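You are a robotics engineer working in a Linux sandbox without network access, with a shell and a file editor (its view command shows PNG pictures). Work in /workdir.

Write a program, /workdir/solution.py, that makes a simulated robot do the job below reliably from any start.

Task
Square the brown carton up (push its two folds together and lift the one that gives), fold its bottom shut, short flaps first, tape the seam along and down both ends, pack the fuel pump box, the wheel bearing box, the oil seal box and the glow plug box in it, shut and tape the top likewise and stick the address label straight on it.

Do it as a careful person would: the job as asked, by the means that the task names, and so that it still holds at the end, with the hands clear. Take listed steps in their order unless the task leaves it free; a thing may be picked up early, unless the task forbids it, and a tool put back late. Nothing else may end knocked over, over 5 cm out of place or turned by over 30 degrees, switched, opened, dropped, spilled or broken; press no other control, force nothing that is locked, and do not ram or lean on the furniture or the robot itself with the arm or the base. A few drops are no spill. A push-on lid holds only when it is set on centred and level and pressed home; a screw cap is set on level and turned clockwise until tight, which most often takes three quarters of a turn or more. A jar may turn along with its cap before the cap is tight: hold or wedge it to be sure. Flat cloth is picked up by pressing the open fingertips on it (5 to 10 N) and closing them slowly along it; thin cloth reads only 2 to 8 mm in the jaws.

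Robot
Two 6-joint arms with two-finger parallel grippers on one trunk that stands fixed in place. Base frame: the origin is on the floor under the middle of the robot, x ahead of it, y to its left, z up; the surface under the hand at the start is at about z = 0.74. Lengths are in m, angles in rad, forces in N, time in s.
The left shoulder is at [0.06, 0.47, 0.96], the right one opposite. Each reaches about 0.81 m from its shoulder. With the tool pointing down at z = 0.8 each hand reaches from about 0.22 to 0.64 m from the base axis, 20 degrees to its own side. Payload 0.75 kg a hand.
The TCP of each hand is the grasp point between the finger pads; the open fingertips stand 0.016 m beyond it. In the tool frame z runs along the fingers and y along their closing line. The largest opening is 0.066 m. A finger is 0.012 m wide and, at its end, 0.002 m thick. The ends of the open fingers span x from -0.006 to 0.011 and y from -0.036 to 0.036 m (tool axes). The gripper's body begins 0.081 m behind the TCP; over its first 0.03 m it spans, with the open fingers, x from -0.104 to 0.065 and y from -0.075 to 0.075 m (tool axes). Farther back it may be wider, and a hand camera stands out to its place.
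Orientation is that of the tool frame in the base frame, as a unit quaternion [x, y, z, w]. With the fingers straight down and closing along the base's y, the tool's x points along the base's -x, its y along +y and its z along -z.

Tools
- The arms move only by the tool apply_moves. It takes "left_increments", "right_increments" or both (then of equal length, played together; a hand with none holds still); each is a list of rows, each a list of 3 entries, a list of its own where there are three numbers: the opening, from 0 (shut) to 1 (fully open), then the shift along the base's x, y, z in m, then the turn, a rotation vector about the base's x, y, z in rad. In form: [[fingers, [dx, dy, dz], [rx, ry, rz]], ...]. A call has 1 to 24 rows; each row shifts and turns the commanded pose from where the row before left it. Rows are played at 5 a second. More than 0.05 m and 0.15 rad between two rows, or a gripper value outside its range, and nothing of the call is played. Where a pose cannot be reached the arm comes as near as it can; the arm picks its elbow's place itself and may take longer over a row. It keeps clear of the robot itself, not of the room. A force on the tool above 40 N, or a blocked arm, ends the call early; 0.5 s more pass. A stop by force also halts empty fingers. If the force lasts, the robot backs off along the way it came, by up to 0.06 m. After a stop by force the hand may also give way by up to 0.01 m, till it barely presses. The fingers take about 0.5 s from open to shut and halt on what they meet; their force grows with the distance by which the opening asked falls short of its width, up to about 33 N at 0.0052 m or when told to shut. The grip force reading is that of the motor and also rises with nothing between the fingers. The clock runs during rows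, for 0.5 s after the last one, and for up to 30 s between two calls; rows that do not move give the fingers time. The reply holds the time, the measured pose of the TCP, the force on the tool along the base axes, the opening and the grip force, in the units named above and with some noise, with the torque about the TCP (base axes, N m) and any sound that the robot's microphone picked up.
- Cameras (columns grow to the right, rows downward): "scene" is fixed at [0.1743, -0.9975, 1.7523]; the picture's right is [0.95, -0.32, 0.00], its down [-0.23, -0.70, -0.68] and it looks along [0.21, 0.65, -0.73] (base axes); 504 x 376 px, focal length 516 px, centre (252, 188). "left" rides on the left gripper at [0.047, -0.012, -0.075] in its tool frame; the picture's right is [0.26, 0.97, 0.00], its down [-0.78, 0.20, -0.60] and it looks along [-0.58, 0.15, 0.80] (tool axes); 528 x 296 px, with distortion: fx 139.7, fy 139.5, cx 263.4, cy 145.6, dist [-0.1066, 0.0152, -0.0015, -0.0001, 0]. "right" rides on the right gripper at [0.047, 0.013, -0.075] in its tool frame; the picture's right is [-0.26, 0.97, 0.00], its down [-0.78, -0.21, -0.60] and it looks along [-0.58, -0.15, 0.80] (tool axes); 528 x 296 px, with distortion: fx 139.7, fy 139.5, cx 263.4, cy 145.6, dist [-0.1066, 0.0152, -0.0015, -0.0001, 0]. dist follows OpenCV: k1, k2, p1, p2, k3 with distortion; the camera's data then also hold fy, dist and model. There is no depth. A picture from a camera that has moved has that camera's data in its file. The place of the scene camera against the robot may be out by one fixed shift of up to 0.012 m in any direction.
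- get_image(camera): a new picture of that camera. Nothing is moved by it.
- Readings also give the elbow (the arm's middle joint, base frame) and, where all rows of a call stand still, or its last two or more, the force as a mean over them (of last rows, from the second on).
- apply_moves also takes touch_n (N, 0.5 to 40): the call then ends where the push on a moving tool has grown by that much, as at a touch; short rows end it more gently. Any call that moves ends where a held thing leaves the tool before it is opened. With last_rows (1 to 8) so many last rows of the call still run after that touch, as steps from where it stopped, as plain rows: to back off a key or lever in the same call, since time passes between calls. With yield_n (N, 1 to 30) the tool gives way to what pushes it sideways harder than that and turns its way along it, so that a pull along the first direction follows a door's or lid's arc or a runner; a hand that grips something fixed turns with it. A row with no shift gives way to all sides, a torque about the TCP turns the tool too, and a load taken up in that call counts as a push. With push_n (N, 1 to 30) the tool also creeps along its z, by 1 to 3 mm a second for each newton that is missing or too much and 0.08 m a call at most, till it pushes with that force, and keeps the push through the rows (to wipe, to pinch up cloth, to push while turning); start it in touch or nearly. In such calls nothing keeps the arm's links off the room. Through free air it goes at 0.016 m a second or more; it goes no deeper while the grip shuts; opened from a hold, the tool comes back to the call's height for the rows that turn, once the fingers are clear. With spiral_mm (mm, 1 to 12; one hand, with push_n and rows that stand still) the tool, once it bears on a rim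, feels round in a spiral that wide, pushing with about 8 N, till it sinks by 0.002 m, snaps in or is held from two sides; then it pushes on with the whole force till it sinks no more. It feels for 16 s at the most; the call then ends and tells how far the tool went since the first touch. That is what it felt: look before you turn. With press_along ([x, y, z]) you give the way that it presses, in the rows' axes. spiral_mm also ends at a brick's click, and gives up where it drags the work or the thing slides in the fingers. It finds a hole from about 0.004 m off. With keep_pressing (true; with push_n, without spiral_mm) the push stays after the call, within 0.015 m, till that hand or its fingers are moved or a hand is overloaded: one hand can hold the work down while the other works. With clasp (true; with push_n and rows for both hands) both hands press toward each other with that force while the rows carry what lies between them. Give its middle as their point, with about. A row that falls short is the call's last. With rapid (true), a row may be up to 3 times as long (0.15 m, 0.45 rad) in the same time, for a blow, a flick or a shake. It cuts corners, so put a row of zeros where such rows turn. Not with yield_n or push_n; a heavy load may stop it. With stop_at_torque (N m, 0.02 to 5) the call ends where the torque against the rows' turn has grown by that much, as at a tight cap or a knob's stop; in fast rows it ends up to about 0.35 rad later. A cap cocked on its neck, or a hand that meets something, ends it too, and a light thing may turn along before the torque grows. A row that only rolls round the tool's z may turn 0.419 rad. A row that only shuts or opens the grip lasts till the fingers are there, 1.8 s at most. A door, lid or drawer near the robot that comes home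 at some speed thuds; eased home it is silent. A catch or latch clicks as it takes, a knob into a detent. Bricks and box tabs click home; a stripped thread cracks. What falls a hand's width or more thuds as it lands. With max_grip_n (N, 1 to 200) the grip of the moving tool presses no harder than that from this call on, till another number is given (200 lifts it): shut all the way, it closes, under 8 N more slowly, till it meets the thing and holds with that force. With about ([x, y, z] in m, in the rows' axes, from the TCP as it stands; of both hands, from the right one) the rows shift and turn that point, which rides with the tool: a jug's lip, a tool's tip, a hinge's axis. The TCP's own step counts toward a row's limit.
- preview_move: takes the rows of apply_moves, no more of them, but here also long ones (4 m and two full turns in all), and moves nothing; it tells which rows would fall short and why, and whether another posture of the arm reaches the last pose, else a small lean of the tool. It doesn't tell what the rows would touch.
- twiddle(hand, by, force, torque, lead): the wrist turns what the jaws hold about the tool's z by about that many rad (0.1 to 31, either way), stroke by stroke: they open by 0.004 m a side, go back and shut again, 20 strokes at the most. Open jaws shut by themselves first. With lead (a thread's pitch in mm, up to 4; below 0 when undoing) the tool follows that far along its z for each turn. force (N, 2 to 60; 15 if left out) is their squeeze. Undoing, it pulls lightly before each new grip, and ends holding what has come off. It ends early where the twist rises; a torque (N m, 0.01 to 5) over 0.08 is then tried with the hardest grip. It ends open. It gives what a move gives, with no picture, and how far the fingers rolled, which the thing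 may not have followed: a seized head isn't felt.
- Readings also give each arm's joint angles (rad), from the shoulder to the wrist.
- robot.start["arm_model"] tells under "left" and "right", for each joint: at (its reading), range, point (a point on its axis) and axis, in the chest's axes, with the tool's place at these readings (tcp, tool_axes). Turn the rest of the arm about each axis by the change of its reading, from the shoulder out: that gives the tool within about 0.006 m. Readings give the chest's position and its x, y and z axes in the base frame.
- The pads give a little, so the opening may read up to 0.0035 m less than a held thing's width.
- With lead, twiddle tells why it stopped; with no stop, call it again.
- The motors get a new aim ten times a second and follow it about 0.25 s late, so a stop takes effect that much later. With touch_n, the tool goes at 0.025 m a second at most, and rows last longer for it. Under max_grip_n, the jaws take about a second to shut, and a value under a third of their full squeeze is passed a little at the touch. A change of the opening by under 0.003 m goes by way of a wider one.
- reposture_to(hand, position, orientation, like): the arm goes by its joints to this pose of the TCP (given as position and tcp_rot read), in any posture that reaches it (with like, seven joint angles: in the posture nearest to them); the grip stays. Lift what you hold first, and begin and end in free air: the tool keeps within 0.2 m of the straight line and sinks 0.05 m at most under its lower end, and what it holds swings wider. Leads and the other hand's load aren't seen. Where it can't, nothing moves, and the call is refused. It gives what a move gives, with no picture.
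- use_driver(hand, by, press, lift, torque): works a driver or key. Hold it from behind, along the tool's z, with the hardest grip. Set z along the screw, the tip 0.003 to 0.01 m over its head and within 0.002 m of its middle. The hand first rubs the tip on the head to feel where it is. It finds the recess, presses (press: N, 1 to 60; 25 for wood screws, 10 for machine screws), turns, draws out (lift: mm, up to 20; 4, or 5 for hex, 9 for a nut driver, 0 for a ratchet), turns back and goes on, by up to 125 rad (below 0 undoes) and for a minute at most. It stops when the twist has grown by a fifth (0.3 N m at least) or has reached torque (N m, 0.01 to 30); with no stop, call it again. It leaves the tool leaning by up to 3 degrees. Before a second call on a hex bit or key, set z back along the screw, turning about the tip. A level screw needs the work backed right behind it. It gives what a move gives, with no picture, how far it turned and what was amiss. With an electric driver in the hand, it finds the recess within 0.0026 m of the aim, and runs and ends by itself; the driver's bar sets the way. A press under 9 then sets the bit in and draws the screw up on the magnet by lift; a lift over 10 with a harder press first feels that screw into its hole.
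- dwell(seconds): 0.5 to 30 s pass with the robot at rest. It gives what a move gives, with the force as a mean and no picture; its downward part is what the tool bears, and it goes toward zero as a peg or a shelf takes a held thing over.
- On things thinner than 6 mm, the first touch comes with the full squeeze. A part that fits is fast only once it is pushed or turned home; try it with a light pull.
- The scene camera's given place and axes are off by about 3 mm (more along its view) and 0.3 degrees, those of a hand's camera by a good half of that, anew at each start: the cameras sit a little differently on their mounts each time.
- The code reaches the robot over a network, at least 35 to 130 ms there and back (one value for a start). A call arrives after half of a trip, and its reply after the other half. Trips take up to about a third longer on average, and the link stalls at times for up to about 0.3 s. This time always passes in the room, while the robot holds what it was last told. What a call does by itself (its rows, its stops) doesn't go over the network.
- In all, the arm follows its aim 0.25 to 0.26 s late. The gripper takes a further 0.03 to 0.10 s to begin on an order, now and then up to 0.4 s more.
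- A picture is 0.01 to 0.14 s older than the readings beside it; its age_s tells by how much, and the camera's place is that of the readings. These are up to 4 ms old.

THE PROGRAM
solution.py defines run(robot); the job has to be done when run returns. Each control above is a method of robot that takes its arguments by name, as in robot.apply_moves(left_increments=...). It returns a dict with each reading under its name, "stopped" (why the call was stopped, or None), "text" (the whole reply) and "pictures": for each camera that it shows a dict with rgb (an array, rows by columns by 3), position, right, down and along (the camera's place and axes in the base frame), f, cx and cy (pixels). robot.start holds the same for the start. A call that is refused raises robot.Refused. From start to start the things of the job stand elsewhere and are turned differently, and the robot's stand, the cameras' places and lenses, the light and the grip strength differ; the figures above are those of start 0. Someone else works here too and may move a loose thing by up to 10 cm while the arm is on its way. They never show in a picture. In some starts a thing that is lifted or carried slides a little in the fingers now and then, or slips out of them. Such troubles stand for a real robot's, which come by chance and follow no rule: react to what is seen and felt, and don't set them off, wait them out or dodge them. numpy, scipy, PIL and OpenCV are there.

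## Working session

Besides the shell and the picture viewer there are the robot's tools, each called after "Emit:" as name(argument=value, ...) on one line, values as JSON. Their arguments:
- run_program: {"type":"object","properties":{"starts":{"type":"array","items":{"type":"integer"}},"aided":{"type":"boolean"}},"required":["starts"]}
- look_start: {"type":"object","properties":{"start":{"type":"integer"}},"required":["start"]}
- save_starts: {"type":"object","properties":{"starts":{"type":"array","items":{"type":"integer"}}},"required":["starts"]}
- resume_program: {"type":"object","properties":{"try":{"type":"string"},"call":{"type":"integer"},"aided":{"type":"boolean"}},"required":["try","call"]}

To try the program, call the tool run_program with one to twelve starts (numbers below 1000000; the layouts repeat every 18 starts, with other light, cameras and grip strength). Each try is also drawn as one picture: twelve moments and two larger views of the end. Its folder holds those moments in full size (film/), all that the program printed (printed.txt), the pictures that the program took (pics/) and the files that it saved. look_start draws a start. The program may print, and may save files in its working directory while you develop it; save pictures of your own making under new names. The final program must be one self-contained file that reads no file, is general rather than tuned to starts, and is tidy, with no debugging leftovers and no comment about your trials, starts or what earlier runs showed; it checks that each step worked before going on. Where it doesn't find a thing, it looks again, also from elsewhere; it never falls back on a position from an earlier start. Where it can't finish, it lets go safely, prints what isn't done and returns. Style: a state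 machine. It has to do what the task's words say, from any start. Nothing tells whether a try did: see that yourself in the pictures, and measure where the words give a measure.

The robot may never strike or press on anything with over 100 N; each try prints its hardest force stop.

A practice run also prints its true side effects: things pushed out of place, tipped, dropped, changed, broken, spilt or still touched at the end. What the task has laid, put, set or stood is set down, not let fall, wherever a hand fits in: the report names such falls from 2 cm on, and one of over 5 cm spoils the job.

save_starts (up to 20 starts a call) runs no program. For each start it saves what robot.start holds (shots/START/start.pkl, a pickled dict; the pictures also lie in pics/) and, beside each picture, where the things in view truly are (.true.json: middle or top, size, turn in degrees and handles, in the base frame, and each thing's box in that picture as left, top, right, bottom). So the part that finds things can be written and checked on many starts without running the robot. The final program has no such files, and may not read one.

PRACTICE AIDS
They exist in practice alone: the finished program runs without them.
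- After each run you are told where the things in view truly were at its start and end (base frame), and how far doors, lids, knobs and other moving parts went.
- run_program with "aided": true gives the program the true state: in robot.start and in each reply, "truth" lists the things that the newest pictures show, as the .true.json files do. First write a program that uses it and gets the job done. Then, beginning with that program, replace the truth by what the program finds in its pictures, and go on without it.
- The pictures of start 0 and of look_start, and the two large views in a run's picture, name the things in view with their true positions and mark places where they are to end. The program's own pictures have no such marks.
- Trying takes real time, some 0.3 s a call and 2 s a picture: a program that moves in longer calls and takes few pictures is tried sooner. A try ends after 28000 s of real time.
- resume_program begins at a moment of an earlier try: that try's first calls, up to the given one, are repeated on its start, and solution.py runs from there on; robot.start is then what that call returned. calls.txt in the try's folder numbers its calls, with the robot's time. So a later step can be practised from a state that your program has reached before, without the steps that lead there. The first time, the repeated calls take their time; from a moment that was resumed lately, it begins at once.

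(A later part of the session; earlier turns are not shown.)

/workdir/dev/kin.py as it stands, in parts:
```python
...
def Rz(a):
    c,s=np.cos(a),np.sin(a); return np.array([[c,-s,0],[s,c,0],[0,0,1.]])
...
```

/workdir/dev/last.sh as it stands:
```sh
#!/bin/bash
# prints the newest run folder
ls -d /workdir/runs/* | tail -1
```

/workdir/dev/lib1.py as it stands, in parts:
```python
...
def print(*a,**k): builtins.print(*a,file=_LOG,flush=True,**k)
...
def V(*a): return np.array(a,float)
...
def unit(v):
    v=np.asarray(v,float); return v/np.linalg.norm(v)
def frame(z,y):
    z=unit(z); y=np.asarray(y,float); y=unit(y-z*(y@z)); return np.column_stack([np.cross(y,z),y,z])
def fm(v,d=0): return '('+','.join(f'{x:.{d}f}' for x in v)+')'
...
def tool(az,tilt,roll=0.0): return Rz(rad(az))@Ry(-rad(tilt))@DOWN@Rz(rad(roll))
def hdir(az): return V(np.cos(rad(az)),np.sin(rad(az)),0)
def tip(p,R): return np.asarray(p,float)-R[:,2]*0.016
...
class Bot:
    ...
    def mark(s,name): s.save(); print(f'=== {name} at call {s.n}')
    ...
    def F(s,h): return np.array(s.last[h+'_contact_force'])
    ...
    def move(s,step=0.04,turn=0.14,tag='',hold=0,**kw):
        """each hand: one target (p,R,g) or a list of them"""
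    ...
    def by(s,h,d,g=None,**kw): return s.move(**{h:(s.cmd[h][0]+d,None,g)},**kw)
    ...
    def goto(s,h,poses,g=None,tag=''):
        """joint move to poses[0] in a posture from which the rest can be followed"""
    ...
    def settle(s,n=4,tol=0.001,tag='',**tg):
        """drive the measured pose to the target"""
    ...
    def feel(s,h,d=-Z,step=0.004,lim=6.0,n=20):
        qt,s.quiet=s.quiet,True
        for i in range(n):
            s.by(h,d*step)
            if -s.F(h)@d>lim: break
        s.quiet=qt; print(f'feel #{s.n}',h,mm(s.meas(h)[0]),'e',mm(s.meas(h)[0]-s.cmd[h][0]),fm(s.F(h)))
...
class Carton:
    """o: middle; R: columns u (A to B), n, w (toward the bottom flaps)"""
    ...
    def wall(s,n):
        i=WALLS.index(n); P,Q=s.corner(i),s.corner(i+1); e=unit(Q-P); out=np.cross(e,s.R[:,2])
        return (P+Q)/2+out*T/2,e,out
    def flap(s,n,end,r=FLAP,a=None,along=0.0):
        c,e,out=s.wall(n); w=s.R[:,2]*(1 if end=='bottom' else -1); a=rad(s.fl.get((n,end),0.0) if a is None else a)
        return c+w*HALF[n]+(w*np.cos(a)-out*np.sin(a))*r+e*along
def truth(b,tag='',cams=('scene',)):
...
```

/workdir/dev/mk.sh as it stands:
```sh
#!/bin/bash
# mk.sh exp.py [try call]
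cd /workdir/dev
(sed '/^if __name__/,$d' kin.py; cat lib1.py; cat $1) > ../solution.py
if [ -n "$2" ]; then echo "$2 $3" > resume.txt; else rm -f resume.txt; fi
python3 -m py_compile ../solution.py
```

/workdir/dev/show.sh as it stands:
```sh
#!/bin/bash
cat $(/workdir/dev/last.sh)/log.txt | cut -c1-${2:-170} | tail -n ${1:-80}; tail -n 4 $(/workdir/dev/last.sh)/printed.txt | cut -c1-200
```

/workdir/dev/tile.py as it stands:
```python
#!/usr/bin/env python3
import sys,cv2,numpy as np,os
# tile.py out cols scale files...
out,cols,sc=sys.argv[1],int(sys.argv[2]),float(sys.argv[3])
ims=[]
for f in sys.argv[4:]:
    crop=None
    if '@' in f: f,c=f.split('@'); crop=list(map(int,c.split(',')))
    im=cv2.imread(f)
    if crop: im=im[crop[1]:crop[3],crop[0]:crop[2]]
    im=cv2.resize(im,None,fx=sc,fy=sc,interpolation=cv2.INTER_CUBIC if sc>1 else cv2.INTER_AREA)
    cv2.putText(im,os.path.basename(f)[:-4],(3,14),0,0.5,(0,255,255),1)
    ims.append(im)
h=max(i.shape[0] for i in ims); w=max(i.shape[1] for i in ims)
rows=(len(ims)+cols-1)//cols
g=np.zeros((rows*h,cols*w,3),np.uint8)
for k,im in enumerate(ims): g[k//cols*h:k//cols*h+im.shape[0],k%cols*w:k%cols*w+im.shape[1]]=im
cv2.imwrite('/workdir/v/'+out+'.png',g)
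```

Emit:
resume_program(try="032_start1", call=95, aided=true)

```text
start 1: the program ran to its end; ended at 115 s after 32 calls; force stops 0; side effects: none; picture: runs/037_start1/film.png
truly, at the start (base frame, m): brown carton middle [0.425, -0.127, 0.742], turned -90.0 degrees; fuel pump box middle [0.378, 0.225, 0.76], turned -78.0 degrees; brown carton inside top [0.38, -0.127, 0.818], turned -90.0 degrees; wheel bearing box middle [0.574, 0.017, 0.752], turned 171.0 degrees; oil seal box middle [0.428, 0.103, 0.756], turned -112.0 degrees; glow plug box middle [0.301, 0.192, 0.754], turned -104.0 degrees; address label middle [0.56, 0.133, 0.815], turned -90.0 degrees; brown carton back wall middle [0.425, -0.277, 0.751], turned to 178.0 degrees (shut 90.0, open 0.0); brown carton back top flap middle [0.514, -0.277, 0.751], turned to 0.0 degrees (shut 90.0, open 0.0); brown carton back bottom flap middle [0.336, -0.277, 0.751], turned to 0.0 degrees (shut 90.0, open 0.0); brown carton front top flap middle [0.514, -0.127, 0.742], turned to 0.0 degrees (shut 90.0, open 0.0); brown carton left wall middle [0.425, -0.092, 0.748], turned to 2.0 degrees (shut 90.0, open 0.0); brown carton left top flap middle [0.51, -0.092, 0.748], turned to 0.0 degrees (shut 90.0, open 0.0); brown carton front bottom flap middle [0.336, -0.127, 0.742], turned to 0.0 degrees (shut 90.0, open 0.0); brown carton left bottom flap middle [0.34, -0.092, 0.748], turned to 0.0 degrees (shut 90.0, open 0.0); red tape gun middle [0.464, -0.543, 0.769], turned 10.0 degrees
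truly, at the end (base frame, m): brown carton middle [0.379, -0.078, 0.866], turned 178.0 degrees; fuel pump box middle [0.378, 0.225, 0.76], turned -78.0 degrees; brown carton inside top [0.375, -0.155, 0.911], turned 178.0 degrees; wheel bearing box middle [0.574, 0.02, 0.752], turned 173.0 degrees; oil seal box middle [0.428, 0.103, 0.756], turned -112.0 degrees; glow plug box middle [0.301, 0.192, 0.754], turned -104.0 degrees; address label middle [0.56, 0.133, 0.815], turned -90.0 degrees; brown carton left bottom flap middle [0.45, -0.157, 0.931], turned to 62.4 degrees (shut 90.0, open 0.0); brown carton front bottom flap middle [0.379, -0.077, 0.955], turned to -1.4 degrees (shut 90.0, open 0.0); brown carton back bottom flap middle [0.366, -0.236, 0.955], turned to -7.5 degrees (shut 90.0, open 0.0); brown carton left wall middle [0.484, -0.159, 0.866], turned to 87.5 degrees (shut 90.0, open 0.0); brown carton right bottom flap middle [0.26, -0.15, 0.951], turned to -1.3 degrees (shut 90.0, open 0.0); brown carton back wall middle [0.366, -0.231, 0.866], turned to 92.5 degrees (shut 90.0, open 0.0); brown carton right wall middle [0.261, -0.15, 0.866], turned to 87.5 degrees (shut 90.0, open 0.0); brown carton left top flap middle [0.485, -0.159, 0.782], turned to -1.1 degrees (shut 90.0, open 0.0); brown carton back top flap middle [0.366, -0.231, 0.778], turned to -0.2 degrees (shut 90.0, open 0.0)
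truly, parts that move: brown carton back wall turns from 90 (shut) to 0 (open) degrees: 178 at the start, 91.6 to 178 on the way, 92.5 at the end; brown carton back top flap turns from 90 (shut) to 0 (open) degrees: 0 at the start, -12.9 to 0.8 on the way, -0.2 at the end; brown carton back bottom flap turns from 90 (shut) to 0 (open) degrees: 0 at the start, -19.9 to 0 on the way, -7.5 at the end; brown carton front top flap turns from 90 (shut) to 0 (open) degrees: 0 at the start, -0.7 to 3.6 on the way, -0.6 at the end; brown carton left wall turns from 90 (shut) to 0 (open) degrees: 2 at the start, 2 to 88.4 on the way, 87.5 at the end; brown carton left top flap turns from 90 (shut) to 0 (open) degrees: 0 at the start, -1.1 to 0 on the way, -1.1 at the end; brown carton front bottom flap turns from 90 (shut) to 0 (open) degrees: 0 at the start, -1.9 to 0.3 on the way, -1.4 at the end; brown carton left bottom flap turns from 90 (shut) to 0 (open) degrees: 0 at the start, -1.2 to 110.9 on the way, 62.4 at the end
```

```bash
cd /workdir; rm v/a.png; dev/show.sh 48; L=$(dev/last.sh); python3 dev/tile.py a 5 1.3 $(ls $L/pics/*scene.png | tail -10 | sed 's/$/@200,0,440,240/')
```

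```text
 #96 l (248,179,1065) e(-2,-1,-5) r(1,0,-1) F(2,-2,1) w22.8 
 #97 r J (495,-169,1032) e(-1,-3,-10) q(0.75,0.36,1.25,2.73,-1.22,-0.63) margin 0.30
 #98 r (495,-168,1032) e(-1,-2,-11) r(-1,1,-0) F(-3,-2,-1) w0.0 
 #99 r (496,-168,1008) e(-1,-2,-5) r(-0,1,-0) F(0,0,1) w0.0 
 #100 r settled 0 off(1,-1,-2) r(-0,0,0) F(1,1,1)
feel #105 right (500,-167,992) e (3,-2,0) (2,-0,8)
   touch (-24,65)
 #106 r (476,-164,990) e(7,-3,9) r(1,-1,-0) F(4,2,13) w0.0 
   TRUTH 20 #107 o(373,-163,866) u(-1.00,0.01,0.00) az179 w(0.00,0.00,1.00) th=84.4 bb=-9 ft=2 lb=15 lt=-1 rb=-1 rt=1 [11 1]
 #108 r (439,-162,952) e(7,-4,-4) r(-0,-0,-0) F(4,2,6) w0.0 
   TRUTH 53 #109 o(371,-163,866) u(-1.00,0.01,-0.00) az180 w(-0.00,0.00,1.00) th=86.0 bb=-9 fb=-2 ft=1 lb=59 lt=-1 rb=-1 rt=1 [11 1]
 #110 r (429,-162,929) e(7,-6,3) r(0,-0,-1) F(2,-0,6) w0.0 
   TRUTH 90 #111 o(368,-162,866) u(-1.00,0.02,-0.00) az179 w(-0.00,0.00,1.00) th=87.4 bb=-9 fb=-2 ft=1 lb=90 lt=-1 rb=-1 rt=1 [11 1]
=== 90 at call 111
 #112 r (430,-160,915) e(3,-3,2) r(-0,-0,-0) F(-0,-1,6) w0.0 
   TRUTH 105 #113 o(368,-159,866) u(-1.00,0.02,-0.00) az179 w(-0.00,-0.00,1.00) th=87.3 bb=-9 fb=-1 ft=2 lb=108 lt=-1 rb=-1 rt=1 [11 1]
 #114 r (425,-161,978) e(-2,-4,-20) r(-2,2,-0) F(0,-0,-1) w0.0 
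   TRUTH free #115 o(367,-160,866) u(-1.00,0.02,-0.00) az179 w(-0.00,0.00,1.00) th=87.2 bb=-9 fb=-1 ft=1 lb=55 lt=-1 rb=-1 rt=1 [11 1]
 #116 r (427,-158,936) e(-0,-1,-2) r(-0,0,-0) F(-1,1,4) w0.0 
 #117 r (430,-155,914) e(-2,3,14) r(-0,-1,1) F(-8,-1,23) w0.0 
   TRUTH 120 #118 o(368,-157,866) u(-1.00,0.03,0.00) az179 w(0.00,0.00,1.00) th=87.3 bb=-10 bt=-2 fb=-1 ft=2 lb=108 lt=-1 rb=-1 rt=1 [11 1]
 #119 r (426,-159,978) e(-2,-2,-20) r(-2,2,-0) F(0,0,-2) w0.0 
   TRUTH free #120 o(366,-160,866) u(-1.00,0.03,-0.00) az178 w(-0.00,-0.00,1.00) th=87.1 bb=-9 bt=1 fb=-1 lb=59 lt=-1 rb=-1 rt=1 [11 1]
 #121 r (427,-157,936) e(-1,-0,-2) r(-0,0,0) F(0,-0,3) w0.0 
 #122 r (438,-150,912) e(-2,8,22) r(0,-2,2) F(-9,-1,27) w0.0 
   TRUTH 135 #123 o(375,-140,866) u(-1.00,0.05,0.00) az177 w(-0.00,-0.01,1.00) th=88.4 bb=-20 bt=-13 fb=-1 ft=4 lb=111 lt=-1 rb=-1 rt=1 [11 1]
 #124 r (426,-160,977) e(-1,-3,-21) r(-2,2,-0) F(-0,0,-2) w0.0 
   TRUTH free #125 o(373,-154,866) u(-1.00,0.04,-0.00) az178 w(-0.00,0.00,1.00) th=87.2 bb=-8 bt=-1 fb=-1 lb=62 lt=-1 rb=-1 rt=1 [11 1]
 #126 r (427,-158,935) e(-0,-1,-3) r(-0,1,-0) F(-0,0,3) w0.0 
 #127 r (427,-158,1028) e(-0,-1,-20) r(-2,2,-0) F(1,-1,-1) w0.0 
=== raked at call 127
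```

View /workdir/v/a.png

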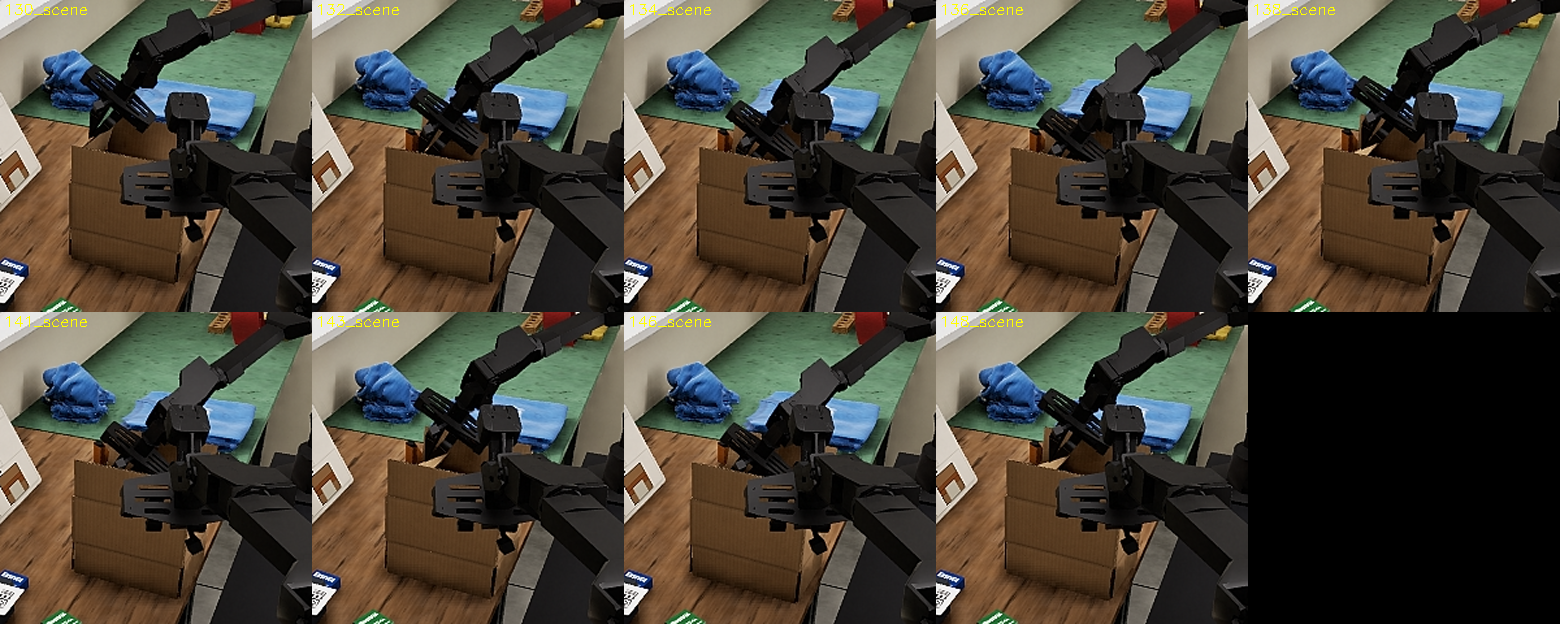

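```bash
cd /workdir; cat > dev/g7.py <<'E'
def run(robot):
    b=Bot(robot); b.quiet=True; p=b.cmd['right'][0]
    def free(tag):
        b.by('right',Z*0.09,step=0.03); truth(b,'free '+tag); b.by('right',-Z*0.09,step=0.015)
    def dwell(s): b.last=robot.dwell(seconds=s); b.n+=1; print('   F',fm(b.F('right')))
    dwell(10); free('10s'); truth(b,'again'); dwell(30); free('40s')
    b.by('right',Z*0.05); b.by('right',X*0.028); b.quiet=False; b.by('right',-Z*0.05,step=0.008); truth(b,'r22'); b.quiet=True
    dwell(3); free('r22 3s'); dwell(20); free('r22 23s'); b.by('right',Z*0.12); dwell(30); truth(b,'after 30 s free')
E
dev/mk.sh g7.py 037_start1 113
```

```text
(no output)
```

Emit:
resume_program(try="037_start1", call=113, aided=true)

```text
start 1: the program ran to its end; ended at 214 s after 24 calls; force stops 0; side effects: none; picture: runs/038_start1/film.png
truly, at the start (base frame, m): brown carton middle [0.425, -0.127, 0.742], turned -90.0 degrees; fuel pump box middle [0.378, 0.225, 0.76], turned -78.0 degrees; brown carton inside top [0.38, -0.127, 0.818], turned -90.0 degrees; wheel bearing box middle [0.574, 0.017, 0.752], turned 171.0 degrees; oil seal box middle [0.428, 0.103, 0.756], turned -112.0 degrees; glow plug box middle [0.301, 0.192, 0.754], turned -104.0 degrees; address label middle [0.56, 0.133, 0.815], turned -90.0 degrees; brown carton back wall middle [0.425, -0.277, 0.751], turned to 178.0 degrees (shut 90.0, open 0.0); brown carton back top flap middle [0.514, -0.277, 0.751], turned to 0.0 degrees (shut 90.0, open 0.0); brown carton back bottom flap middle [0.336, -0.277, 0.751], turned to 0.0 degrees (shut 90.0, open 0.0); brown carton front top flap middle [0.514, -0.127, 0.742], turned to 0.0 degrees (shut 90.0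, open 0.0); brown carton left wall middle [0.425, -0.092, 0.748], turned to 2.0 degrees (shut 90.0, open 0.0); brown carton left top flap middle [0.51, -0.092, 0.748], turned to 0.0 degrees (shut 90.0, open 0.0); brown carton front bottom flap middle [0.336, -0.127, 0.742], turned to 0.0 degrees (shut 90.0, open 0.0); brown carton left bottom flap middle [0.34, -0.092, 0.748], turned to 0.0 degrees (shut 90.0, open 0.0); red tape gun middle [0.464, -0.543, 0.769], turned 10.0 degrees
truly, at the end (base frame, m): brown carton middle [0.375, -0.089, 0.866], turned 178.0 degrees; fuel pump box middle [0.378, 0.225, 0.76], turned -78.0 degrees; brown carton inside top [0.372, -0.166, 0.911], turned 178.0 degrees; wheel bearing box middle [0.574, 0.02, 0.752], turned 173.0 degrees; oil seal box middle [0.428, 0.103, 0.756], turned -112.0 degrees; glow plug box middle [0.301, 0.192, 0.754], turned -104.0 degrees; address label middle [0.56, 0.133, 0.815], turned -90.0 degrees; brown carton left bottom flap middle [0.444, -0.167, 0.924], turned to 73.0 degrees (shut 90.0, open 0.0); brown carton front bottom flap middle [0.375, -0.088, 0.955], turned to -1.4 degrees (shut 90.0, open 0.0); brown carton back bottom flap middle [0.363, -0.248, 0.955], turned to -8.6 degrees (shut 90.0, open 0.0); brown carton left wall middle [0.481, -0.17, 0.866], turned to 87.4 degrees (shut 90.0, open 0.0); brown carton back wall middle [0.363, -0.242, 0.866], turned to 92.6 degrees (shut 90.0, open 0.0); brown carton right bottom flap middle [0.256, -0.161, 0.951], turned to -1.2 degrees (shut 90.0, open 0.0); brown carton left top flap middle [0.481, -0.17, 0.782], turned to -1.0 degrees (shut 90.0, open 0.0); brown carton right wall middle [0.257, -0.161, 0.866], turned to 87.4 degrees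 (shut 90.0, open 0.0); brown carton front top flap middle [0.375, -0.09, 0.778], turned to 0.7 degrees (shut 90.0, open 0.0)
truly, parts that move: brown carton back wall turns from 90 (shut) to 0 (open) degrees: 178 at the start, 92.5 to 178 on the way, 92.6 at the end; brown carton back top flap turns from 90 (shut) to 0 (open) degrees: 0 at the start, -0.6 to 1.9 on the way, 1.4 at the end; brown carton back bottom flap turns from 90 (shut) to 0 (open) degrees: 0 at the start, -8.8 to 0 on the way, -8.6 at the end; brown carton front top flap turns from 90 (shut) to 0 (open) degrees: 0 at the start, 0 to 2.3 on the way, 0.7 at the end; brown carton left wall turns from 90 (shut) to 0 (open) degrees: 2 at the start, 2 to 87.5 on the way, 87.4 at the end; brown carton left top flap turns from 90 (shut) to 0 (open) degrees: 0 at the start, -1.1 to 0 on the way, -1 at the end; brown carton front bottom flap turns from 90 (shut) to 0 (open) degrees: 0 at the start, -1.9 to 0.3 on the way, -1.4 at the end; brown carton left bottom flap turns from 90 (shut) to 0 (open) degrees: 0 at the start, -1.2 to 123.7 on the way, 73 at the end
```

```bash
cd /workdir; dev/show.sh 48
```

```text
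   F (1,-0,8)
   TRUTH free 10s #116 o(367,-160,866) u(-1.00,0.02,-0.00) az179 w(-0.00,0.00,1.00) th=87.5 bb=-9 fb=-1 ft=1 lb=65 lt=-1 rb=-1 rt=1 [11 1]
   TRUTH again #118 o(368,-160,866) u(-1.00,0.03,-0.00) az179 w(-0.00,-0.00,1.00) th=87.4 bb=-9 fb=-1 ft=2 lb=108 lt=-1 rb=-1 rt=1 [11 1]
   F (-0,1,9)
   TRUTH free 40s #121 o(368,-161,866) u(-1.00,0.03,-0.00) az178 w(-0.00,-0.00,1.00) th=87.5 bb=-9 bt=1 fb=-1 ft=1 lb=65 lt=-1 rb=-1 rt=1 [11 1]
 #125 r (456,-155,918) e(1,2,5) r(0,-0,0) F(-1,-1,9) w0.0 
   TRUTH r22 #126 o(368,-162,867) u(-1.00,0.03,0.00) az178 w(0.00,0.00,1.00) th=87.4 bb=-9 fb=-1 ft=2 lb=122 lt=-1 rb=-1 rt=1 [11 1]
   F (0,-1,9)
   TRUTH free r22 3s #129 o(368,-165,866) u(-1.00,0.03,-0.00) az178 w(-0.00,0.00,1.00) th=87.5 bb=-9 bt=2 fb=-1 lb=72 lt=-1 rb=-1 rt=1 [11 1]
   F (-2,-0,11)
   TRUTH free r22 23s #133 o(368,-165,866) u(-1.00,0.03,-0.00) az178 w(-0.00,0.00,1.00) th=87.5 bb=-9 bt=2 fb=-1 lb=73 lt=-1 rb=-1 rt=1 [11 1]
   F (1,1,-1)
   TRUTH after 30 s free #137 o(369,-166,866) u(-1.00,0.04,-0.00) az178 w(-0.00,0.00,1.00) th=87.4 bb=-9 bt=1 fb=-1 lb=73 lt=-1 rb=-1 rt=1 [11 1]
```

```bash
cd /workdir; cat > dev/s2.py <<'E'
def rake(b,n,end='bottom',t=30,h='right',side=None,along=0.0):
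    c=Carton(*b.ctx['c']); H=c.flap(n,end,0,along=along); i=-c.wall(n)[2]; i=unit(i*[1,1,0]); short=n in('left','right')
    a0=rad(c.fl.get((n,end),0)); ex,ez=76*np.sin(a0),76*np.cos(a0)
    R=frame(-Z*np.cos(rad(t))-i*np.sin(rad(t)),i)
    if R[:,0]@(Y if side is None else side)<0: R=R@Rz(np.pi)
    P=lambda x,z: tip(H+i*x/1000+Z*z/1000,R)
    b.goto(h,[(P(ex-20,115),R),(P(-20,60),R),(P(45,30),R),(P(45,-20),R)],0.0)
    b.quiet=True
    b.move(**{h:(P(ex-20,85),)}); b.settle(n=1,**{h:(P(ex-20,80),R)}); b.feel(h,lim=4)
    off=b.cmd[h][0]-P(ex-20,64)
    go=lambda *xz,step=0.008: b.move(step=step,**{h:[(P(x,z)+off,) for x,z in xz]})
    b.quiet=False
    go((ex-18,60),(8,53)); truth(b,'20')
    go((28,42),(45,28)); truth(b,'53')
    if short: go((53,13),(55,-2),(40,-10),(20,-16)); truth(b,'deep')
    else: go((53,13),(55,-4)); truth(b,'90')
    b.last=b.r.dwell(seconds=5); b.n+=1
    go((35,120),step=0.03); truth(b,'free'); b.mark('raked '+n)
E
cat dev/s2.py > dev/g7.py; cat >> dev/g7.py <<'E'
def run(robot):
    b=Bot(robot); rake(b,'right'); rake(b,'front',side=-X)
E
dev/mk.sh g7.py 038_start1 137
```

```text
(no output)
```

Emit:
resume_program(try="038_start1", call=137, aided=true)

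```text
start 1: the program ran to its end; ended at 257 s after 35 calls; force stops 1, the hardest at 46 N; side effects: none; picture: runs/039_start1/film.png
truly, at the start (base frame, m): brown carton middle [0.425, -0.127, 0.742], turned -90.0 degrees; fuel pump box middle [0.378, 0.225, 0.76], turned -78.0 degrees; brown carton inside top [0.38, -0.127, 0.818], turned -90.0 degrees; wheel bearing box middle [0.574, 0.017, 0.752], turned 171.0 degrees; oil seal box middle [0.428, 0.103, 0.756], turned -112.0 degrees; glow plug box middle [0.301, 0.192, 0.754], turned -104.0 degrees; address label middle [0.56, 0.133, 0.815], turned -90.0 degrees; brown carton back wall middle [0.425, -0.277, 0.751], turned to 178.0 degrees (shut 90.0, open 0.0); brown carton back top flap middle [0.514, -0.277, 0.751], turned to 0.0 degrees (shut 90.0, open 0.0); brown carton back bottom flap middle [0.336, -0.277, 0.751], turned to 0.0 degrees (shut 90.0, open 0.0); brown carton front top flap middle [0.514, -0.127, 0.742], turned to 0.0 degrees (shut 90.0, open 0.0); brown carton left wall middle [0.425, -0.092, 0.748], turned to 2.0 degrees (shut 90.0, open 0.0); brown carton left top flap middle [0.51, -0.092, 0.748], turned to 0.0 degrees (shut 90.0, open 0.0); brown carton front bottom flap middle [0.336, -0.127, 0.742], turned to 0.0 degrees (shut 90.0, open 0.0); brown carton left bottom flap middle [0.34, -0.092, 0.748], turned to 0.0 degrees (shut 90.0, open 0.0); red tape gun middle [0.464, -0.543, 0.769], turned 10.0 degrees
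truly, at the end (base frame, m): brown carton middle [0.35, -0.125, 0.866], turned -177.0 degrees; fuel pump box middle [0.378, 0.225, 0.76], turned -78.0 degrees; brown carton inside top [0.354, -0.202, 0.911], turned -177.0 degrees; wheel bearing box middle [0.574, 0.02, 0.752], turned 173.0 degrees; oil seal box middle [0.428, 0.103, 0.756], turned -112.0 degrees; glow plug box middle [0.301, 0.192, 0.754], turned -104.0 degrees; address label middle [0.56, 0.133, 0.815], turned -90.0 degrees; brown carton front bottom flap middle [0.35, -0.126, 0.955], turned to 1.2 degrees (shut 90.0, open 0.0); brown carton left bottom flap middle [0.426, -0.197, 0.924], turned to 72.9 degrees (shut 90.0, open 0.0); brown carton right bottom flap middle [0.275, -0.207, 0.927], turned to 68.6 degrees (shut 90.0, open 0.0); brown carton back bottom flap middle [0.352, -0.285, 0.954], turned to -8.7 degrees (shut 90.0, open 0.0); brown carton right wall middle [0.239, -0.208, 0.866], turned to 87.6 degrees (shut 90.0, open 0.0); brown carton back wall middle [0.352, -0.279, 0.866], turned to 92.4 degrees (shut 90.0, open 0.0); brown carton front top flap middle [0.35, -0.121, 0.778], turned to -6.1 degrees (shut 90.0, open 0.0); brown carton left top flap middle [0.463, -0.197, 0.781], turned to -0.9 degrees (shut 90.0, open 0.0); brown carton right top flap middle [0.24, -0.208, 0.781], turned to 0.7 degrees (shut 90.0, open 0.0)
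truly, parts that move: brown carton back wall turns from 90 (shut) to 0 (open) degrees: 178 at the start, 90.4 to 178 on the way, 92.4 at the end; brown carton back top flap turns from 90 (shut) to 0 (open) degrees: 0 at the start, -0.3 to 19.7 on the way, 7.2 at the end; brown carton back bottom flap turns from 90 (shut) to 0 (open) degrees: 0 at the start, -8.8 to 0 on the way, -8.7 at the end; brown carton front top flap turns from 90 (shut) to 0 (open) degrees: 0 at the start, -18.3 to 2.3 on the way, -6.1 at the end; brown carton left wall turns from 90 (shut) to 0 (open) degrees: 2 at the start, 2 to 89.6 on the way, 87.6 at the end; brown carton left top flap turns from 90 (shut) to 0 (open) degrees: 0 at the start, -1.1 to 0 on the way, -0.9 at the end; brown carton front bottom flap turns from 90 (shut) to 0 (open) degrees: 0 at the start, -1.4 to 8.2 on the way, 1.2 at the end; brown carton left bottom flap turns from 90 (shut) to 0 (open) degrees: 0 at the start, 0 to 123.7 on the way, 72.9 at the end
```

```bash
cd /workdir; rm v/a.png; dev/show.sh 48; L=$(dev/last.sh); python3 dev/tile.py a 4 1.3 $(ls $L/pics/*scene.png | tail -8 | sed 's/$/@200,0,440,240/')
```

```text
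 #138 r J (245,-162,1029) e(2,-1,-13) q(0.81,0.21,1.49,0.41,1.79,2.49) margin 0.31
 #140 r settled 0 off(0,0,-1) r(-1,0,-0) F(1,0,1)
feel #145 right (244,-160,991) e (1,-1,-1) (-0,-1,6)
 #146 r (271,-160,986) e(-1,1,6) r(1,-0,-0) F(0,-2,14) w0.0 
   TRUTH 20 #147 o(366,-163,869) u(-1.00,0.03,-0.02) az178 w(-0.02,0.00,1.00) th=87.4 bb=-9 fb=-1 lb=73 lt=-1 rb=24 rt=1 [10 1]
 #148 r (301,-163,953) e(-8,1,-3) r(-1,1,1) F(-5,-3,4) w0.0 
   TRUTH 53 #149 o(376,-164,866) u(-1.00,0.03,0.00) az178 w(0.00,0.00,1.00) th=87.7 bb=-9 fb=-1 ft=2 lb=73 lt=-1 rb=53 rt=1 [11 1]
 #150 r (294,-167,914) e(10,-5,2) r(0,-1,-1) F(7,2,12) w0.0 
   TRUTH deep #151 o(365,-163,867) u(-1.00,-0.01,-0.00) az-180 w(-0.00,-0.00,1.00) th=87.1 bb=-9 bt=2 fb=-1 lb=73 lt=-1 rb=117 rt=1 [10 1]
 #153 r (298,-162,1033) e(-1,1,-15) r(-2,1,1) F(0,-0,-0) w0.0 
   TRUTH free #154 o(353,-163,866) u(-1.00,-0.02,0.00) az-179 w(0.00,-0.00,1.00) th=87.5 bb=-9 bt=1 fb=-1 lb=73 lt=-1 rb=69 rt=1 [10 1]
=== raked right at call 154
 #155 r J (358,-74,1030) e(4,-2,-16) q(0.78,0.24,1.43,0.40,1.16,0.67) margin 0.37
 #157 r settled 0 off(1,-1,-5) r(-1,1,-0) F(2,2,1)
feel #163 right (355,-70,994) e (2,-0,-1) (2,0,6)
 #164 r (354,-91,994) e(0,8,10) r(2,-1,-0) F(2,4,14) w0.0 
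   TRUTH 20 #165 o(354,-170,866) u(-1.00,-0.00,0.00) az-180 w(0.00,-0.00,1.00) th=89.6 bb=-9 bt=1 fb=8 ft=-4 lb=73 lt=-1 rb=69 rt=1 [10 1]
 #166 r (352,-115,992) e(-2,21,33) r(4,-2,0) F(0,6,30) w0.0 
   TRUTH 53 #167 o(352,-193,863) u(-1.00,-0.00,-0.00) az-180 w(-0.00,-0.00,1.00) th=89.6 bb=-9 bt=20 fb=8 ft=-18 lb=73 lt=-1 rb=69 rt=1 [11 1]
      NOTE stops so far: 1, the hardest at 46 N
      NOTE stopped in row 5 (right hand): the force on the tool passed its limit at 46 N (the readings are from after the stop); the commanded pose is now the measured on
 #168 r (351,-114,995) e(-3,33,68) r(7,-3,0) F(-0,-0,4) w0.0 stopped in row 5 (right hand): the force on the tool passed its limit at 46 N (the readings are from after th
   TRUTH 90 #169 o(352,-194,866) u(-1.00,-0.02,0.00) az-179 w(0.00,-0.01,1.00) th=89.3 bb=-9 bt=12 fb=7 ft=-8 lb=73 lt=-1 rb=69 rt=1 [11 1]
      NOTE stops so far: 1, the hardest at 46 N
 #171 r (352,-126,1037) e(-2,0,-14) r(-1,1,0) F(1,-0,-1) w0.0 
   TRUTH free #172 o(351,-202,866) u(-1.00,-0.05,0.00) az-177 w(0.00,-0.00,1.00) th=87.6 bb=-9 bt=12 fb=1 ft=-6 lb=73 lt=-1 rb=69 [11 0]
=== raked front at call 172
```

View /workdir/v/a.png

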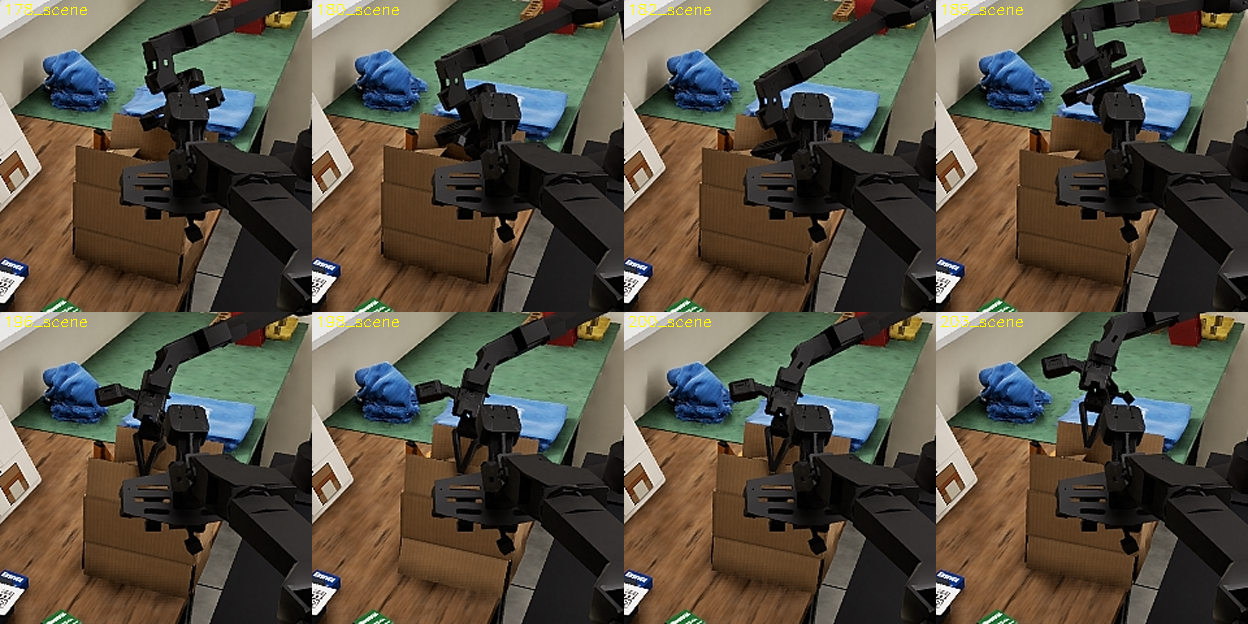

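```bash
cd /workdir; cat >> dev/s2.py <<'E'
def side_hand(az,tilt,camdir):
    R=tool(az,tilt,90)
    return R if R[:,0]@camdir>0 else R@Rz(np.pi)
def st_long1(b,end='bottom'):
    c=Carton(*b.ctx['c']); n='front' if c.wall('front')[2][1]>0 else 'back'
    e=c.R[:,0]*np.sign(c.R[0,0]); i=-c.wall(n)[2]; i=unit(i*[1,1,0])
    M=(c.flap('left',end)+c.flap('right',end))/2+i*0.03; zh=c.flap('left',end,0)[2]
    R=frame(-Z,e); R=R if R[1,0]>0 else R@Rz(np.pi)
    H=c.flap(n,end,0)-e*0.05
    L=lambda x,z,t: (tip(H+i*x/1000+Z*z/1000,side_hand(-80,t,X)),side_hand(-80,t,X))
    b.goto('left',[L(-30,130,88),L(20,90,88),L(70,50,70),L(60,0,55)],0.0)
    b.goto('right',[(tip(M+Z*0.1,R),R),(tip(M-Z*0.04,R),R)],0.3)
    b.move(right=(tip(M+Z*0.01,R),)); b.settle(right=(tip(M-Z*0.012,R),R),n=2)
    b.move(right=(None,None,1.0),hold=2); truth(b,'spread',('scene','right'))
    b.by('right',-Z*(M[2]-zh+0.002),0.88,step=0.005); truth(b,'both down',('scene','right')); b.mark('both down')
    b.move(left=L(20,115,88)); b.settle(left=L(20,105,88),n=1); b.feel('left',lim=4); off=b.cmd['left'][0]-L(20,86,88)[0]
    go=lambda *p,step=0.008: b.move(step=step,left=[(L(*q)[0]+off,L(*q)[1]) for q in p])
    go((22,76,88),(48,66,85)); truth(b,'20')
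    go((66,44,75)); truth(b,'45'); b.mark('45')
    b.move(right=(None,None,0.3),hold=1); b.by('right',Z*0.12+i*0.05); truth(b,'out')
    go((70,10,65),(66,-16,58)); truth(b,'90'); b.last=b.r.dwell(seconds=5); b.n+=1
    go((40,90,65),step=0.03); truth(b,'free'); b.mark('long1')
E
cat dev/s2.py > dev/g7.py; cat >> dev/g7.py <<'E'
def run(robot):
    b=Bot(robot); st_long1(b)
E
dev/mk.sh g7.py 039_start1 154
```

```text
(no output)
```

Emit:
resume_program(try="039_start1", call=154, aided=true)

```text
start 1: the program ran to its end; ended at 271 s after 32 calls; force stops 0; side effects: none; picture: runs/040_start1/film.png
truly, at the start (base frame, m): brown carton middle [0.425, -0.127, 0.742], turned -90.0 degrees; fuel pump box middle [0.378, 0.225, 0.76], turned -78.0 degrees; brown carton inside top [0.38, -0.127, 0.818], turned -90.0 degrees; wheel bearing box middle [0.574, 0.017, 0.752], turned 171.0 degrees; oil seal box middle [0.428, 0.103, 0.756], turned -112.0 degrees; glow plug box middle [0.301, 0.192, 0.754], turned -104.0 degrees; address label middle [0.56, 0.133, 0.815], turned -90.0 degrees; brown carton back wall middle [0.425, -0.277, 0.751], turned to 178.0 degrees (shut 90.0, open 0.0); brown carton back top flap middle [0.514, -0.277, 0.751], turned to 0.0 degrees (shut 90.0, open 0.0); brown carton back bottom flap middle [0.336, -0.277, 0.751], turned to 0.0 degrees (shut 90.0, open 0.0); brown carton front top flap middle [0.514, -0.127, 0.742], turned to 0.0 degrees (shut 90.0, open 0.0); brown carton left wall middle [0.425, -0.092, 0.748], turned to 2.0 degrees (shut 90.0, open 0.0); brown carton left top flap middle [0.51, -0.092, 0.748], turned to 0.0 degrees (shut 90.0, open 0.0); brown carton front bottom flap middle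 [0.336, -0.127, 0.742], turned to 0.0 degrees (shut 90.0, open 0.0); brown carton left bottom flap middle [0.34, -0.092, 0.748], turned to 0.0 degrees (shut 90.0, open 0.0); red tape gun middle [0.464, -0.543, 0.769], turned 10.0 degrees
truly, at the end (base frame, m): brown carton middle [0.356, -0.06, 0.866], turned 178.0 degrees; fuel pump box middle [0.378, 0.225, 0.76], turned -78.0 degrees; brown carton inside top [0.353, -0.137, 0.911], turned 178.0 degrees; wheel bearing box middle [0.574, 0.02, 0.752], turned 173.0 degrees; oil seal box middle [0.428, 0.103, 0.756], turned -112.0 degrees; glow plug box middle [0.301, 0.192, 0.754], turned -104.0 degrees; address label middle [0.56, 0.133, 0.815], turned -90.0 degrees; brown carton back bottom flap middle [0.343, -0.219, 0.955], turned to -8.4 degrees (shut 90.0, open 0.0); brown carton right bottom flap middle [0.276, -0.136, 0.917], turned to 85.0 degrees (shut 90.0, open 0.0); brown carton front bottom flap middle [0.355, -0.09, 0.941], turned to 51.0 degrees (shut 90.0, open 0.0); brown carton right wall middle [0.238, -0.133, 0.866], turned to 87.4 degrees (shut 90.0, open 0.0); brown carton left bottom flap middle [0.423, -0.138, 0.914], turned to 88.7 degrees (shut 90.0, open 0.0); brown carton back wall middle [0.344, -0.214, 0.866], turned to 92.6 degrees (shut 90.0, open 0.0); brown carton right top flap middle [0.238, -0.133, 0.782], turned to 0.7 degrees (shut 90.0, open 0.0); brown carton left wall middle [0.462, -0.141, 0.866], turned to 87.4 degrees (shut 90.0, open 0.0); brown carton front top flap middle [0.356, -0.062, 0.778], turned to 1.8 degrees (shut 90.0, open 0.0)
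truly, parts that move: brown carton back wall turns from 90 (shut) to 0 (open) degrees: 178 at the start, 91.8 to 178 on the way, 92.6 at the end; brown carton back top flap turns from 90 (shut) to 0 (open) degrees: 0 at the start, -0.3 to 2.3 on the way, 1.1 at the end; brown carton back bottom flap turns from 90 (shut) to 0 (open) degrees: 0 at the start, -8.6 to 0 on the way, -8.4 at the end; brown carton front top flap turns from 90 (shut) to 0 (open) degrees: 0 at the start, 0 to 6.5 on the way, 1.8 at the end; brown carton left wall turns from 90 (shut) to 0 (open) degrees: 2 at the start, 2 to 88.2 on the way, 87.4 at the end; brown carton left top flap turns from 90 (shut) to 0 (open) degrees: 0 at the start, -1 to 0 on the way, -1 at the end; brown carton front bottom flap turns from 90 (shut) to 0 (open) degrees: 0 at the start, -1.4 to 90.3 on the way, 51 at the end; brown carton left bottom flap turns from 90 (shut) to 0 (open) degrees: 0 at the start, 0 to 90 on the way, 88.7 at the end
```

```bash
cd /workdir; rm v/a.png; dev/show.sh 48; L=$(dev/last.sh); python3 dev/tile.py a 4 1.3 $(ls $L/pics/*scene.png | tail -7 | sed 's/$/@200,0,440,240/') $(ls $L/pics/*right.png | tail -1| sed 's/$/@140,0,380,240/')
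```

```text
 #155 l J (302,-38,1035) e(0,3,-12) q(0.99,0.27,1.96,-0.65,-0.70,-1.06) margin 0.21
 #156 l (302,-38,1036) e(1,3,-12) r(1,1,0) F(-2,1,1) w0.0 
 #157 r J (356,-194,1043) e(2,-1,-11) q(0.75,0.17,1.40,0.01,1.59,2.31) margin 0.39
 #158 r (356,-194,1043) e(2,-1,-11) r(-1,1,-0) F(2,1,-1) w20.0 
 #159 r (354,-195,962) e(0,-3,-2) r(-0,1,-0) F(0,1,2) w20.0 
 #161 r settled 1 off(-1,1,1) r(-0,0,0) F(0,1,2)
 #162 r (353,-192,942) e(-1,-1,-3) r(-1,0,-0) F(-0,-0,2) w65.6 
   TRUTH spread #164 o(354,-164,866) u(-1.00,-0.01,-0.00) az-179 w(-0.00,0.00,1.00) th=87.4 bb=-8 bt=1 fb=-1 lb=73 lt=-1 rb=67 rt=1 [10 1]
 #165 r (354,-190,922) e(0,0,3) r(0,-0,-0) F(0,-0,9) w52.8 
   TRUTH both down #167 o(353,-163,866) u(-1.00,-0.01,-0.00) az-180 w(-0.00,0.00,1.00) th=87.7 bb=-8 fb=-1 ft=1 lb=85 lt=-1 rb=81 rt=1 [10 1]
=== both down at call 167
 #168 l (303,-86,1019) e(-0,5,-14) r(1,1,0) F(-1,3,1) w0.0 
 #169 l settled 0 off(2,1,-1) r(1,0,0) F(-1,2,0)
feel #174 left (305,-93,1014) e (2,2,-2) (-0,3,6)
 #175 l (305,-122,1010) e(2,2,13) r(-2,-0,-0) F(-1,4,11) w0.0 
   TRUTH 20 #176 o(353,-164,866) u(-1.00,-0.01,-0.00) az-179 w(-0.00,0.00,1.00) th=88.1 bb=-8 bt=1 fb=20 lb=87 lt=-1 rb=82 rt=1 [10 1]
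 #177 l (304,-143,997) e(0,-2,20) r(-2,0,0) F(-1,1,14) w0.0 
   TRUTH 45 #178 o(354,-164,866) u(-1.00,-0.01,0.00) az-179 w(0.00,0.00,1.00) th=88.2 bb=-8 bt=1 fb=36 lb=88 lt=-1 rb=83 rt=1 [10 1]
=== 45 at call 178
 #179 r (354,-192,915) e(-0,-1,-3) r(-0,0,-0) F(-0,-0,0) w19.2 
 #180 r (352,-240,1023) e(-3,1,-15) r(-1,2,0) F(-0,1,-2) w19.2 
   TRUTH out #181 o(353,-155,866) u(-1.00,-0.01,-0.00) az-179 w(-0.00,0.00,1.00) th=87.7 bb=-8 bt=1 fb=46 ft=6 lb=88 lt=-1 rb=84 [10 1]
 #182 l (302,-146,933) e(-2,-2,11) r(-1,-0,-0) F(-4,2,11) w0.0 
   TRUTH 90 #183 o(353,-144,866) u(-1.00,0.01,-0.00) az180 w(-0.00,0.00,1.00) th=87.4 bb=-8 bt=1 fb=90 ft=5 lb=90 lt=-1 rb=90 [10 1]
 #185 l (301,-119,1001) e(-2,-2,-25) r(2,1,-0) F(2,-3,-2) w0.0 
   TRUTH free #186 o(350,-137,866) u(-1.00,0.04,0.00) az178 w(0.00,0.00,1.00) th=87.4 bb=-8 bt=1 fb=51 ft=2 lb=89 lt=-1 rb=85 [10 1]
=== long1 at call 186
```

View /workdir/v/a.png

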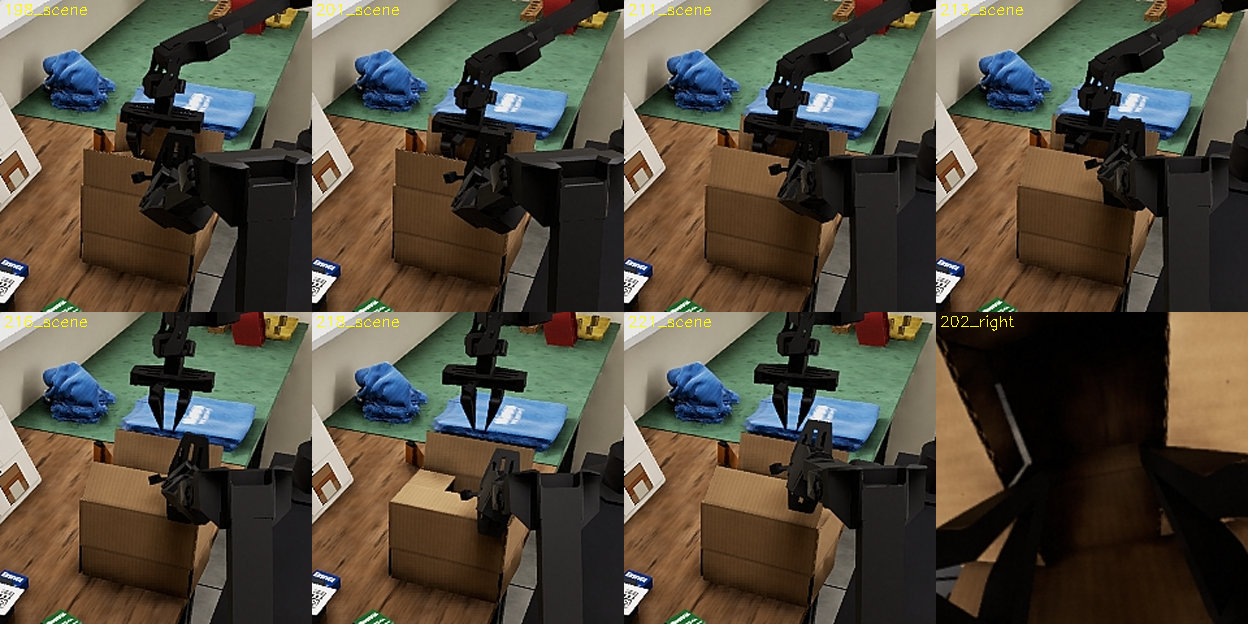

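```bash
cd /workdir; cat dev/e8.py | head -60; grep -l "tape gun" dev/*.py; sed -n 1,40p dev/e6.py
```

```text
def gun(b,tag,cam='scene'):
    r=b.pic(cam)
    for t in r.get('truth',[]):
        if 'tape' in t['name']: print('   GUN',tag,t['name'],{k:v for k,v in t.items() if k not in('box','size','name')}); g=t
        if t['name']=='brown carton': print('   C',t['centre'],t['yaw'])
def run(robot):
    b=Bot(robot); b.grip['right']=0.0
    RL=tool(-60,45,0); RG=tool(90,62,180)
    b.cmd['right']=[np.array([0.50,-0.20,1.02]),RG]; b.cmd['left']=[tip([0.43,-0.09,0.735],RL),RL]
    off=RG.T@(np.array([0.481,-0.224,0.814])-[0.502,-0.205,1.007])
    def to(p,gam,**k):
        R=Ry(-np.radians(gam))@tool(90,66,180)
        b.move(right=(np.array(p)-R@off,R),**k); print('      roller',fm((b.meas('right')[0]+b.meas('right')[1]@off)*1000),'T',fm(b.last['right_torque'],2))
    b.move(left=(tip([0.43,-0.09,0.86],RL),)); b.move(left=(tip([0.44,-0.10,0.86],RL),))
    to([0.46,-0.17,0.86],20); b.pic('left'); gun(b,'look')
    to([0.46,-0.17,0.83],20); b.pic('left')
    b.move(left=(tip([0.43,-0.02,0.86],RL),))
    b.move(left=(tip([0.42,-0.0,0.86],RL),))
    y=-0.078
    for gam,x0,x1 in((25,0.46,0.37),(10,0.42,0.50)):
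        to([x0,y,0.81],gam); gun(b,'low')
        to([x0,y,0.77],gam,step=0.01); to([x0,y,0.755],gam); gun(b,'down'); b.pic('left')
        to([(x0+x1)/2,y,0.755],gam,step=0.006); to([x1,y,0.755],gam,step=0.006); gun(b,'drag'); b.pic('left')
        to([x1,y,0.83],gam,step=0.01); gun(b,'lift'); b.pic('left')
def gun(b,tag,cam='scene'):
    r=b.pic(cam)
    for t in r.get('truth',[]):
        if 'tape' in t['name']: print('   GUN',tag,{k:v for k,v in t.items() if k not in('box','size','name')}); g=t
        if t['name']=='brown carton': print('   C',t['centre'],t['yaw'])
def run(robot):
    b=Bot(robot); b.grip['right']=0.0
    b.cmd['right']=[np.array([0.428,-0.572,0.962]),tool(10,0)]; b.cmd['left']=[tip([0.42,-0.05,0.75],tool(-60,40)),tool(-60,40)]
    RL=tool(-60,45,0)
    b.move(left=(tip([0.43,-0.06,0.80],RL),RL),right=([0.45,-0.5,1.05],))
    b.move(left=(tip([0.43,-0.09,0.80],RL),),right=([0.48,-0.35,1.05],tool(-90,0)),turn=0.1)
    b.move(left=(tip([0.43,-0.09,0.735],RL),),right=([0.50,-0.20,1.02],tool(90,62,180)),turn=0.07); gun(b,'up'); b.pic('left'); b.pic('right')
    r=robot.dwell(seconds=2); b.n+=1; print(r['right_mean force'],r['right_torque'])
```

```bash
cd /workdir; cat >> dev/s2.py <<'E'
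def st_bar(b,end='bottom',along=-0.06,press=0.028):
    c=Carton(*b.ctx['c']); e=c.R[:,0]*np.sign(c.R[0,0])
    S=(c.flap('front',end,0)+c.flap('back',end,0))/2+e*along
    R=side_hand(-80,62,X); P=lambda z: tip(S+hdir(-80)*0.022+Z*z,R)
    b.goto('left',[(P(0.09),R),(P(-0.02),R)],0.0)
    b.move(left=(P(0.065),)); b.settle(left=(P(0.055),R),n=1)
    b.by('left',-Z*(0.05+press),step=0.008); truth(b,'bar',('scene','left')); b.mark('bar')
E
cat dev/s2.py > dev/g7.py; cat >> dev/g7.py <<'E'
def run(robot):
    b=Bot(robot); b.by('left',V(-0.02,0.1,0.03)); rake(b,'back',side=X); b.by('right',V(0,-0.15,0.05)); st_bar(b)
E
dev/mk.sh g7.py 040_start1 186
```

```text
(no output)
```

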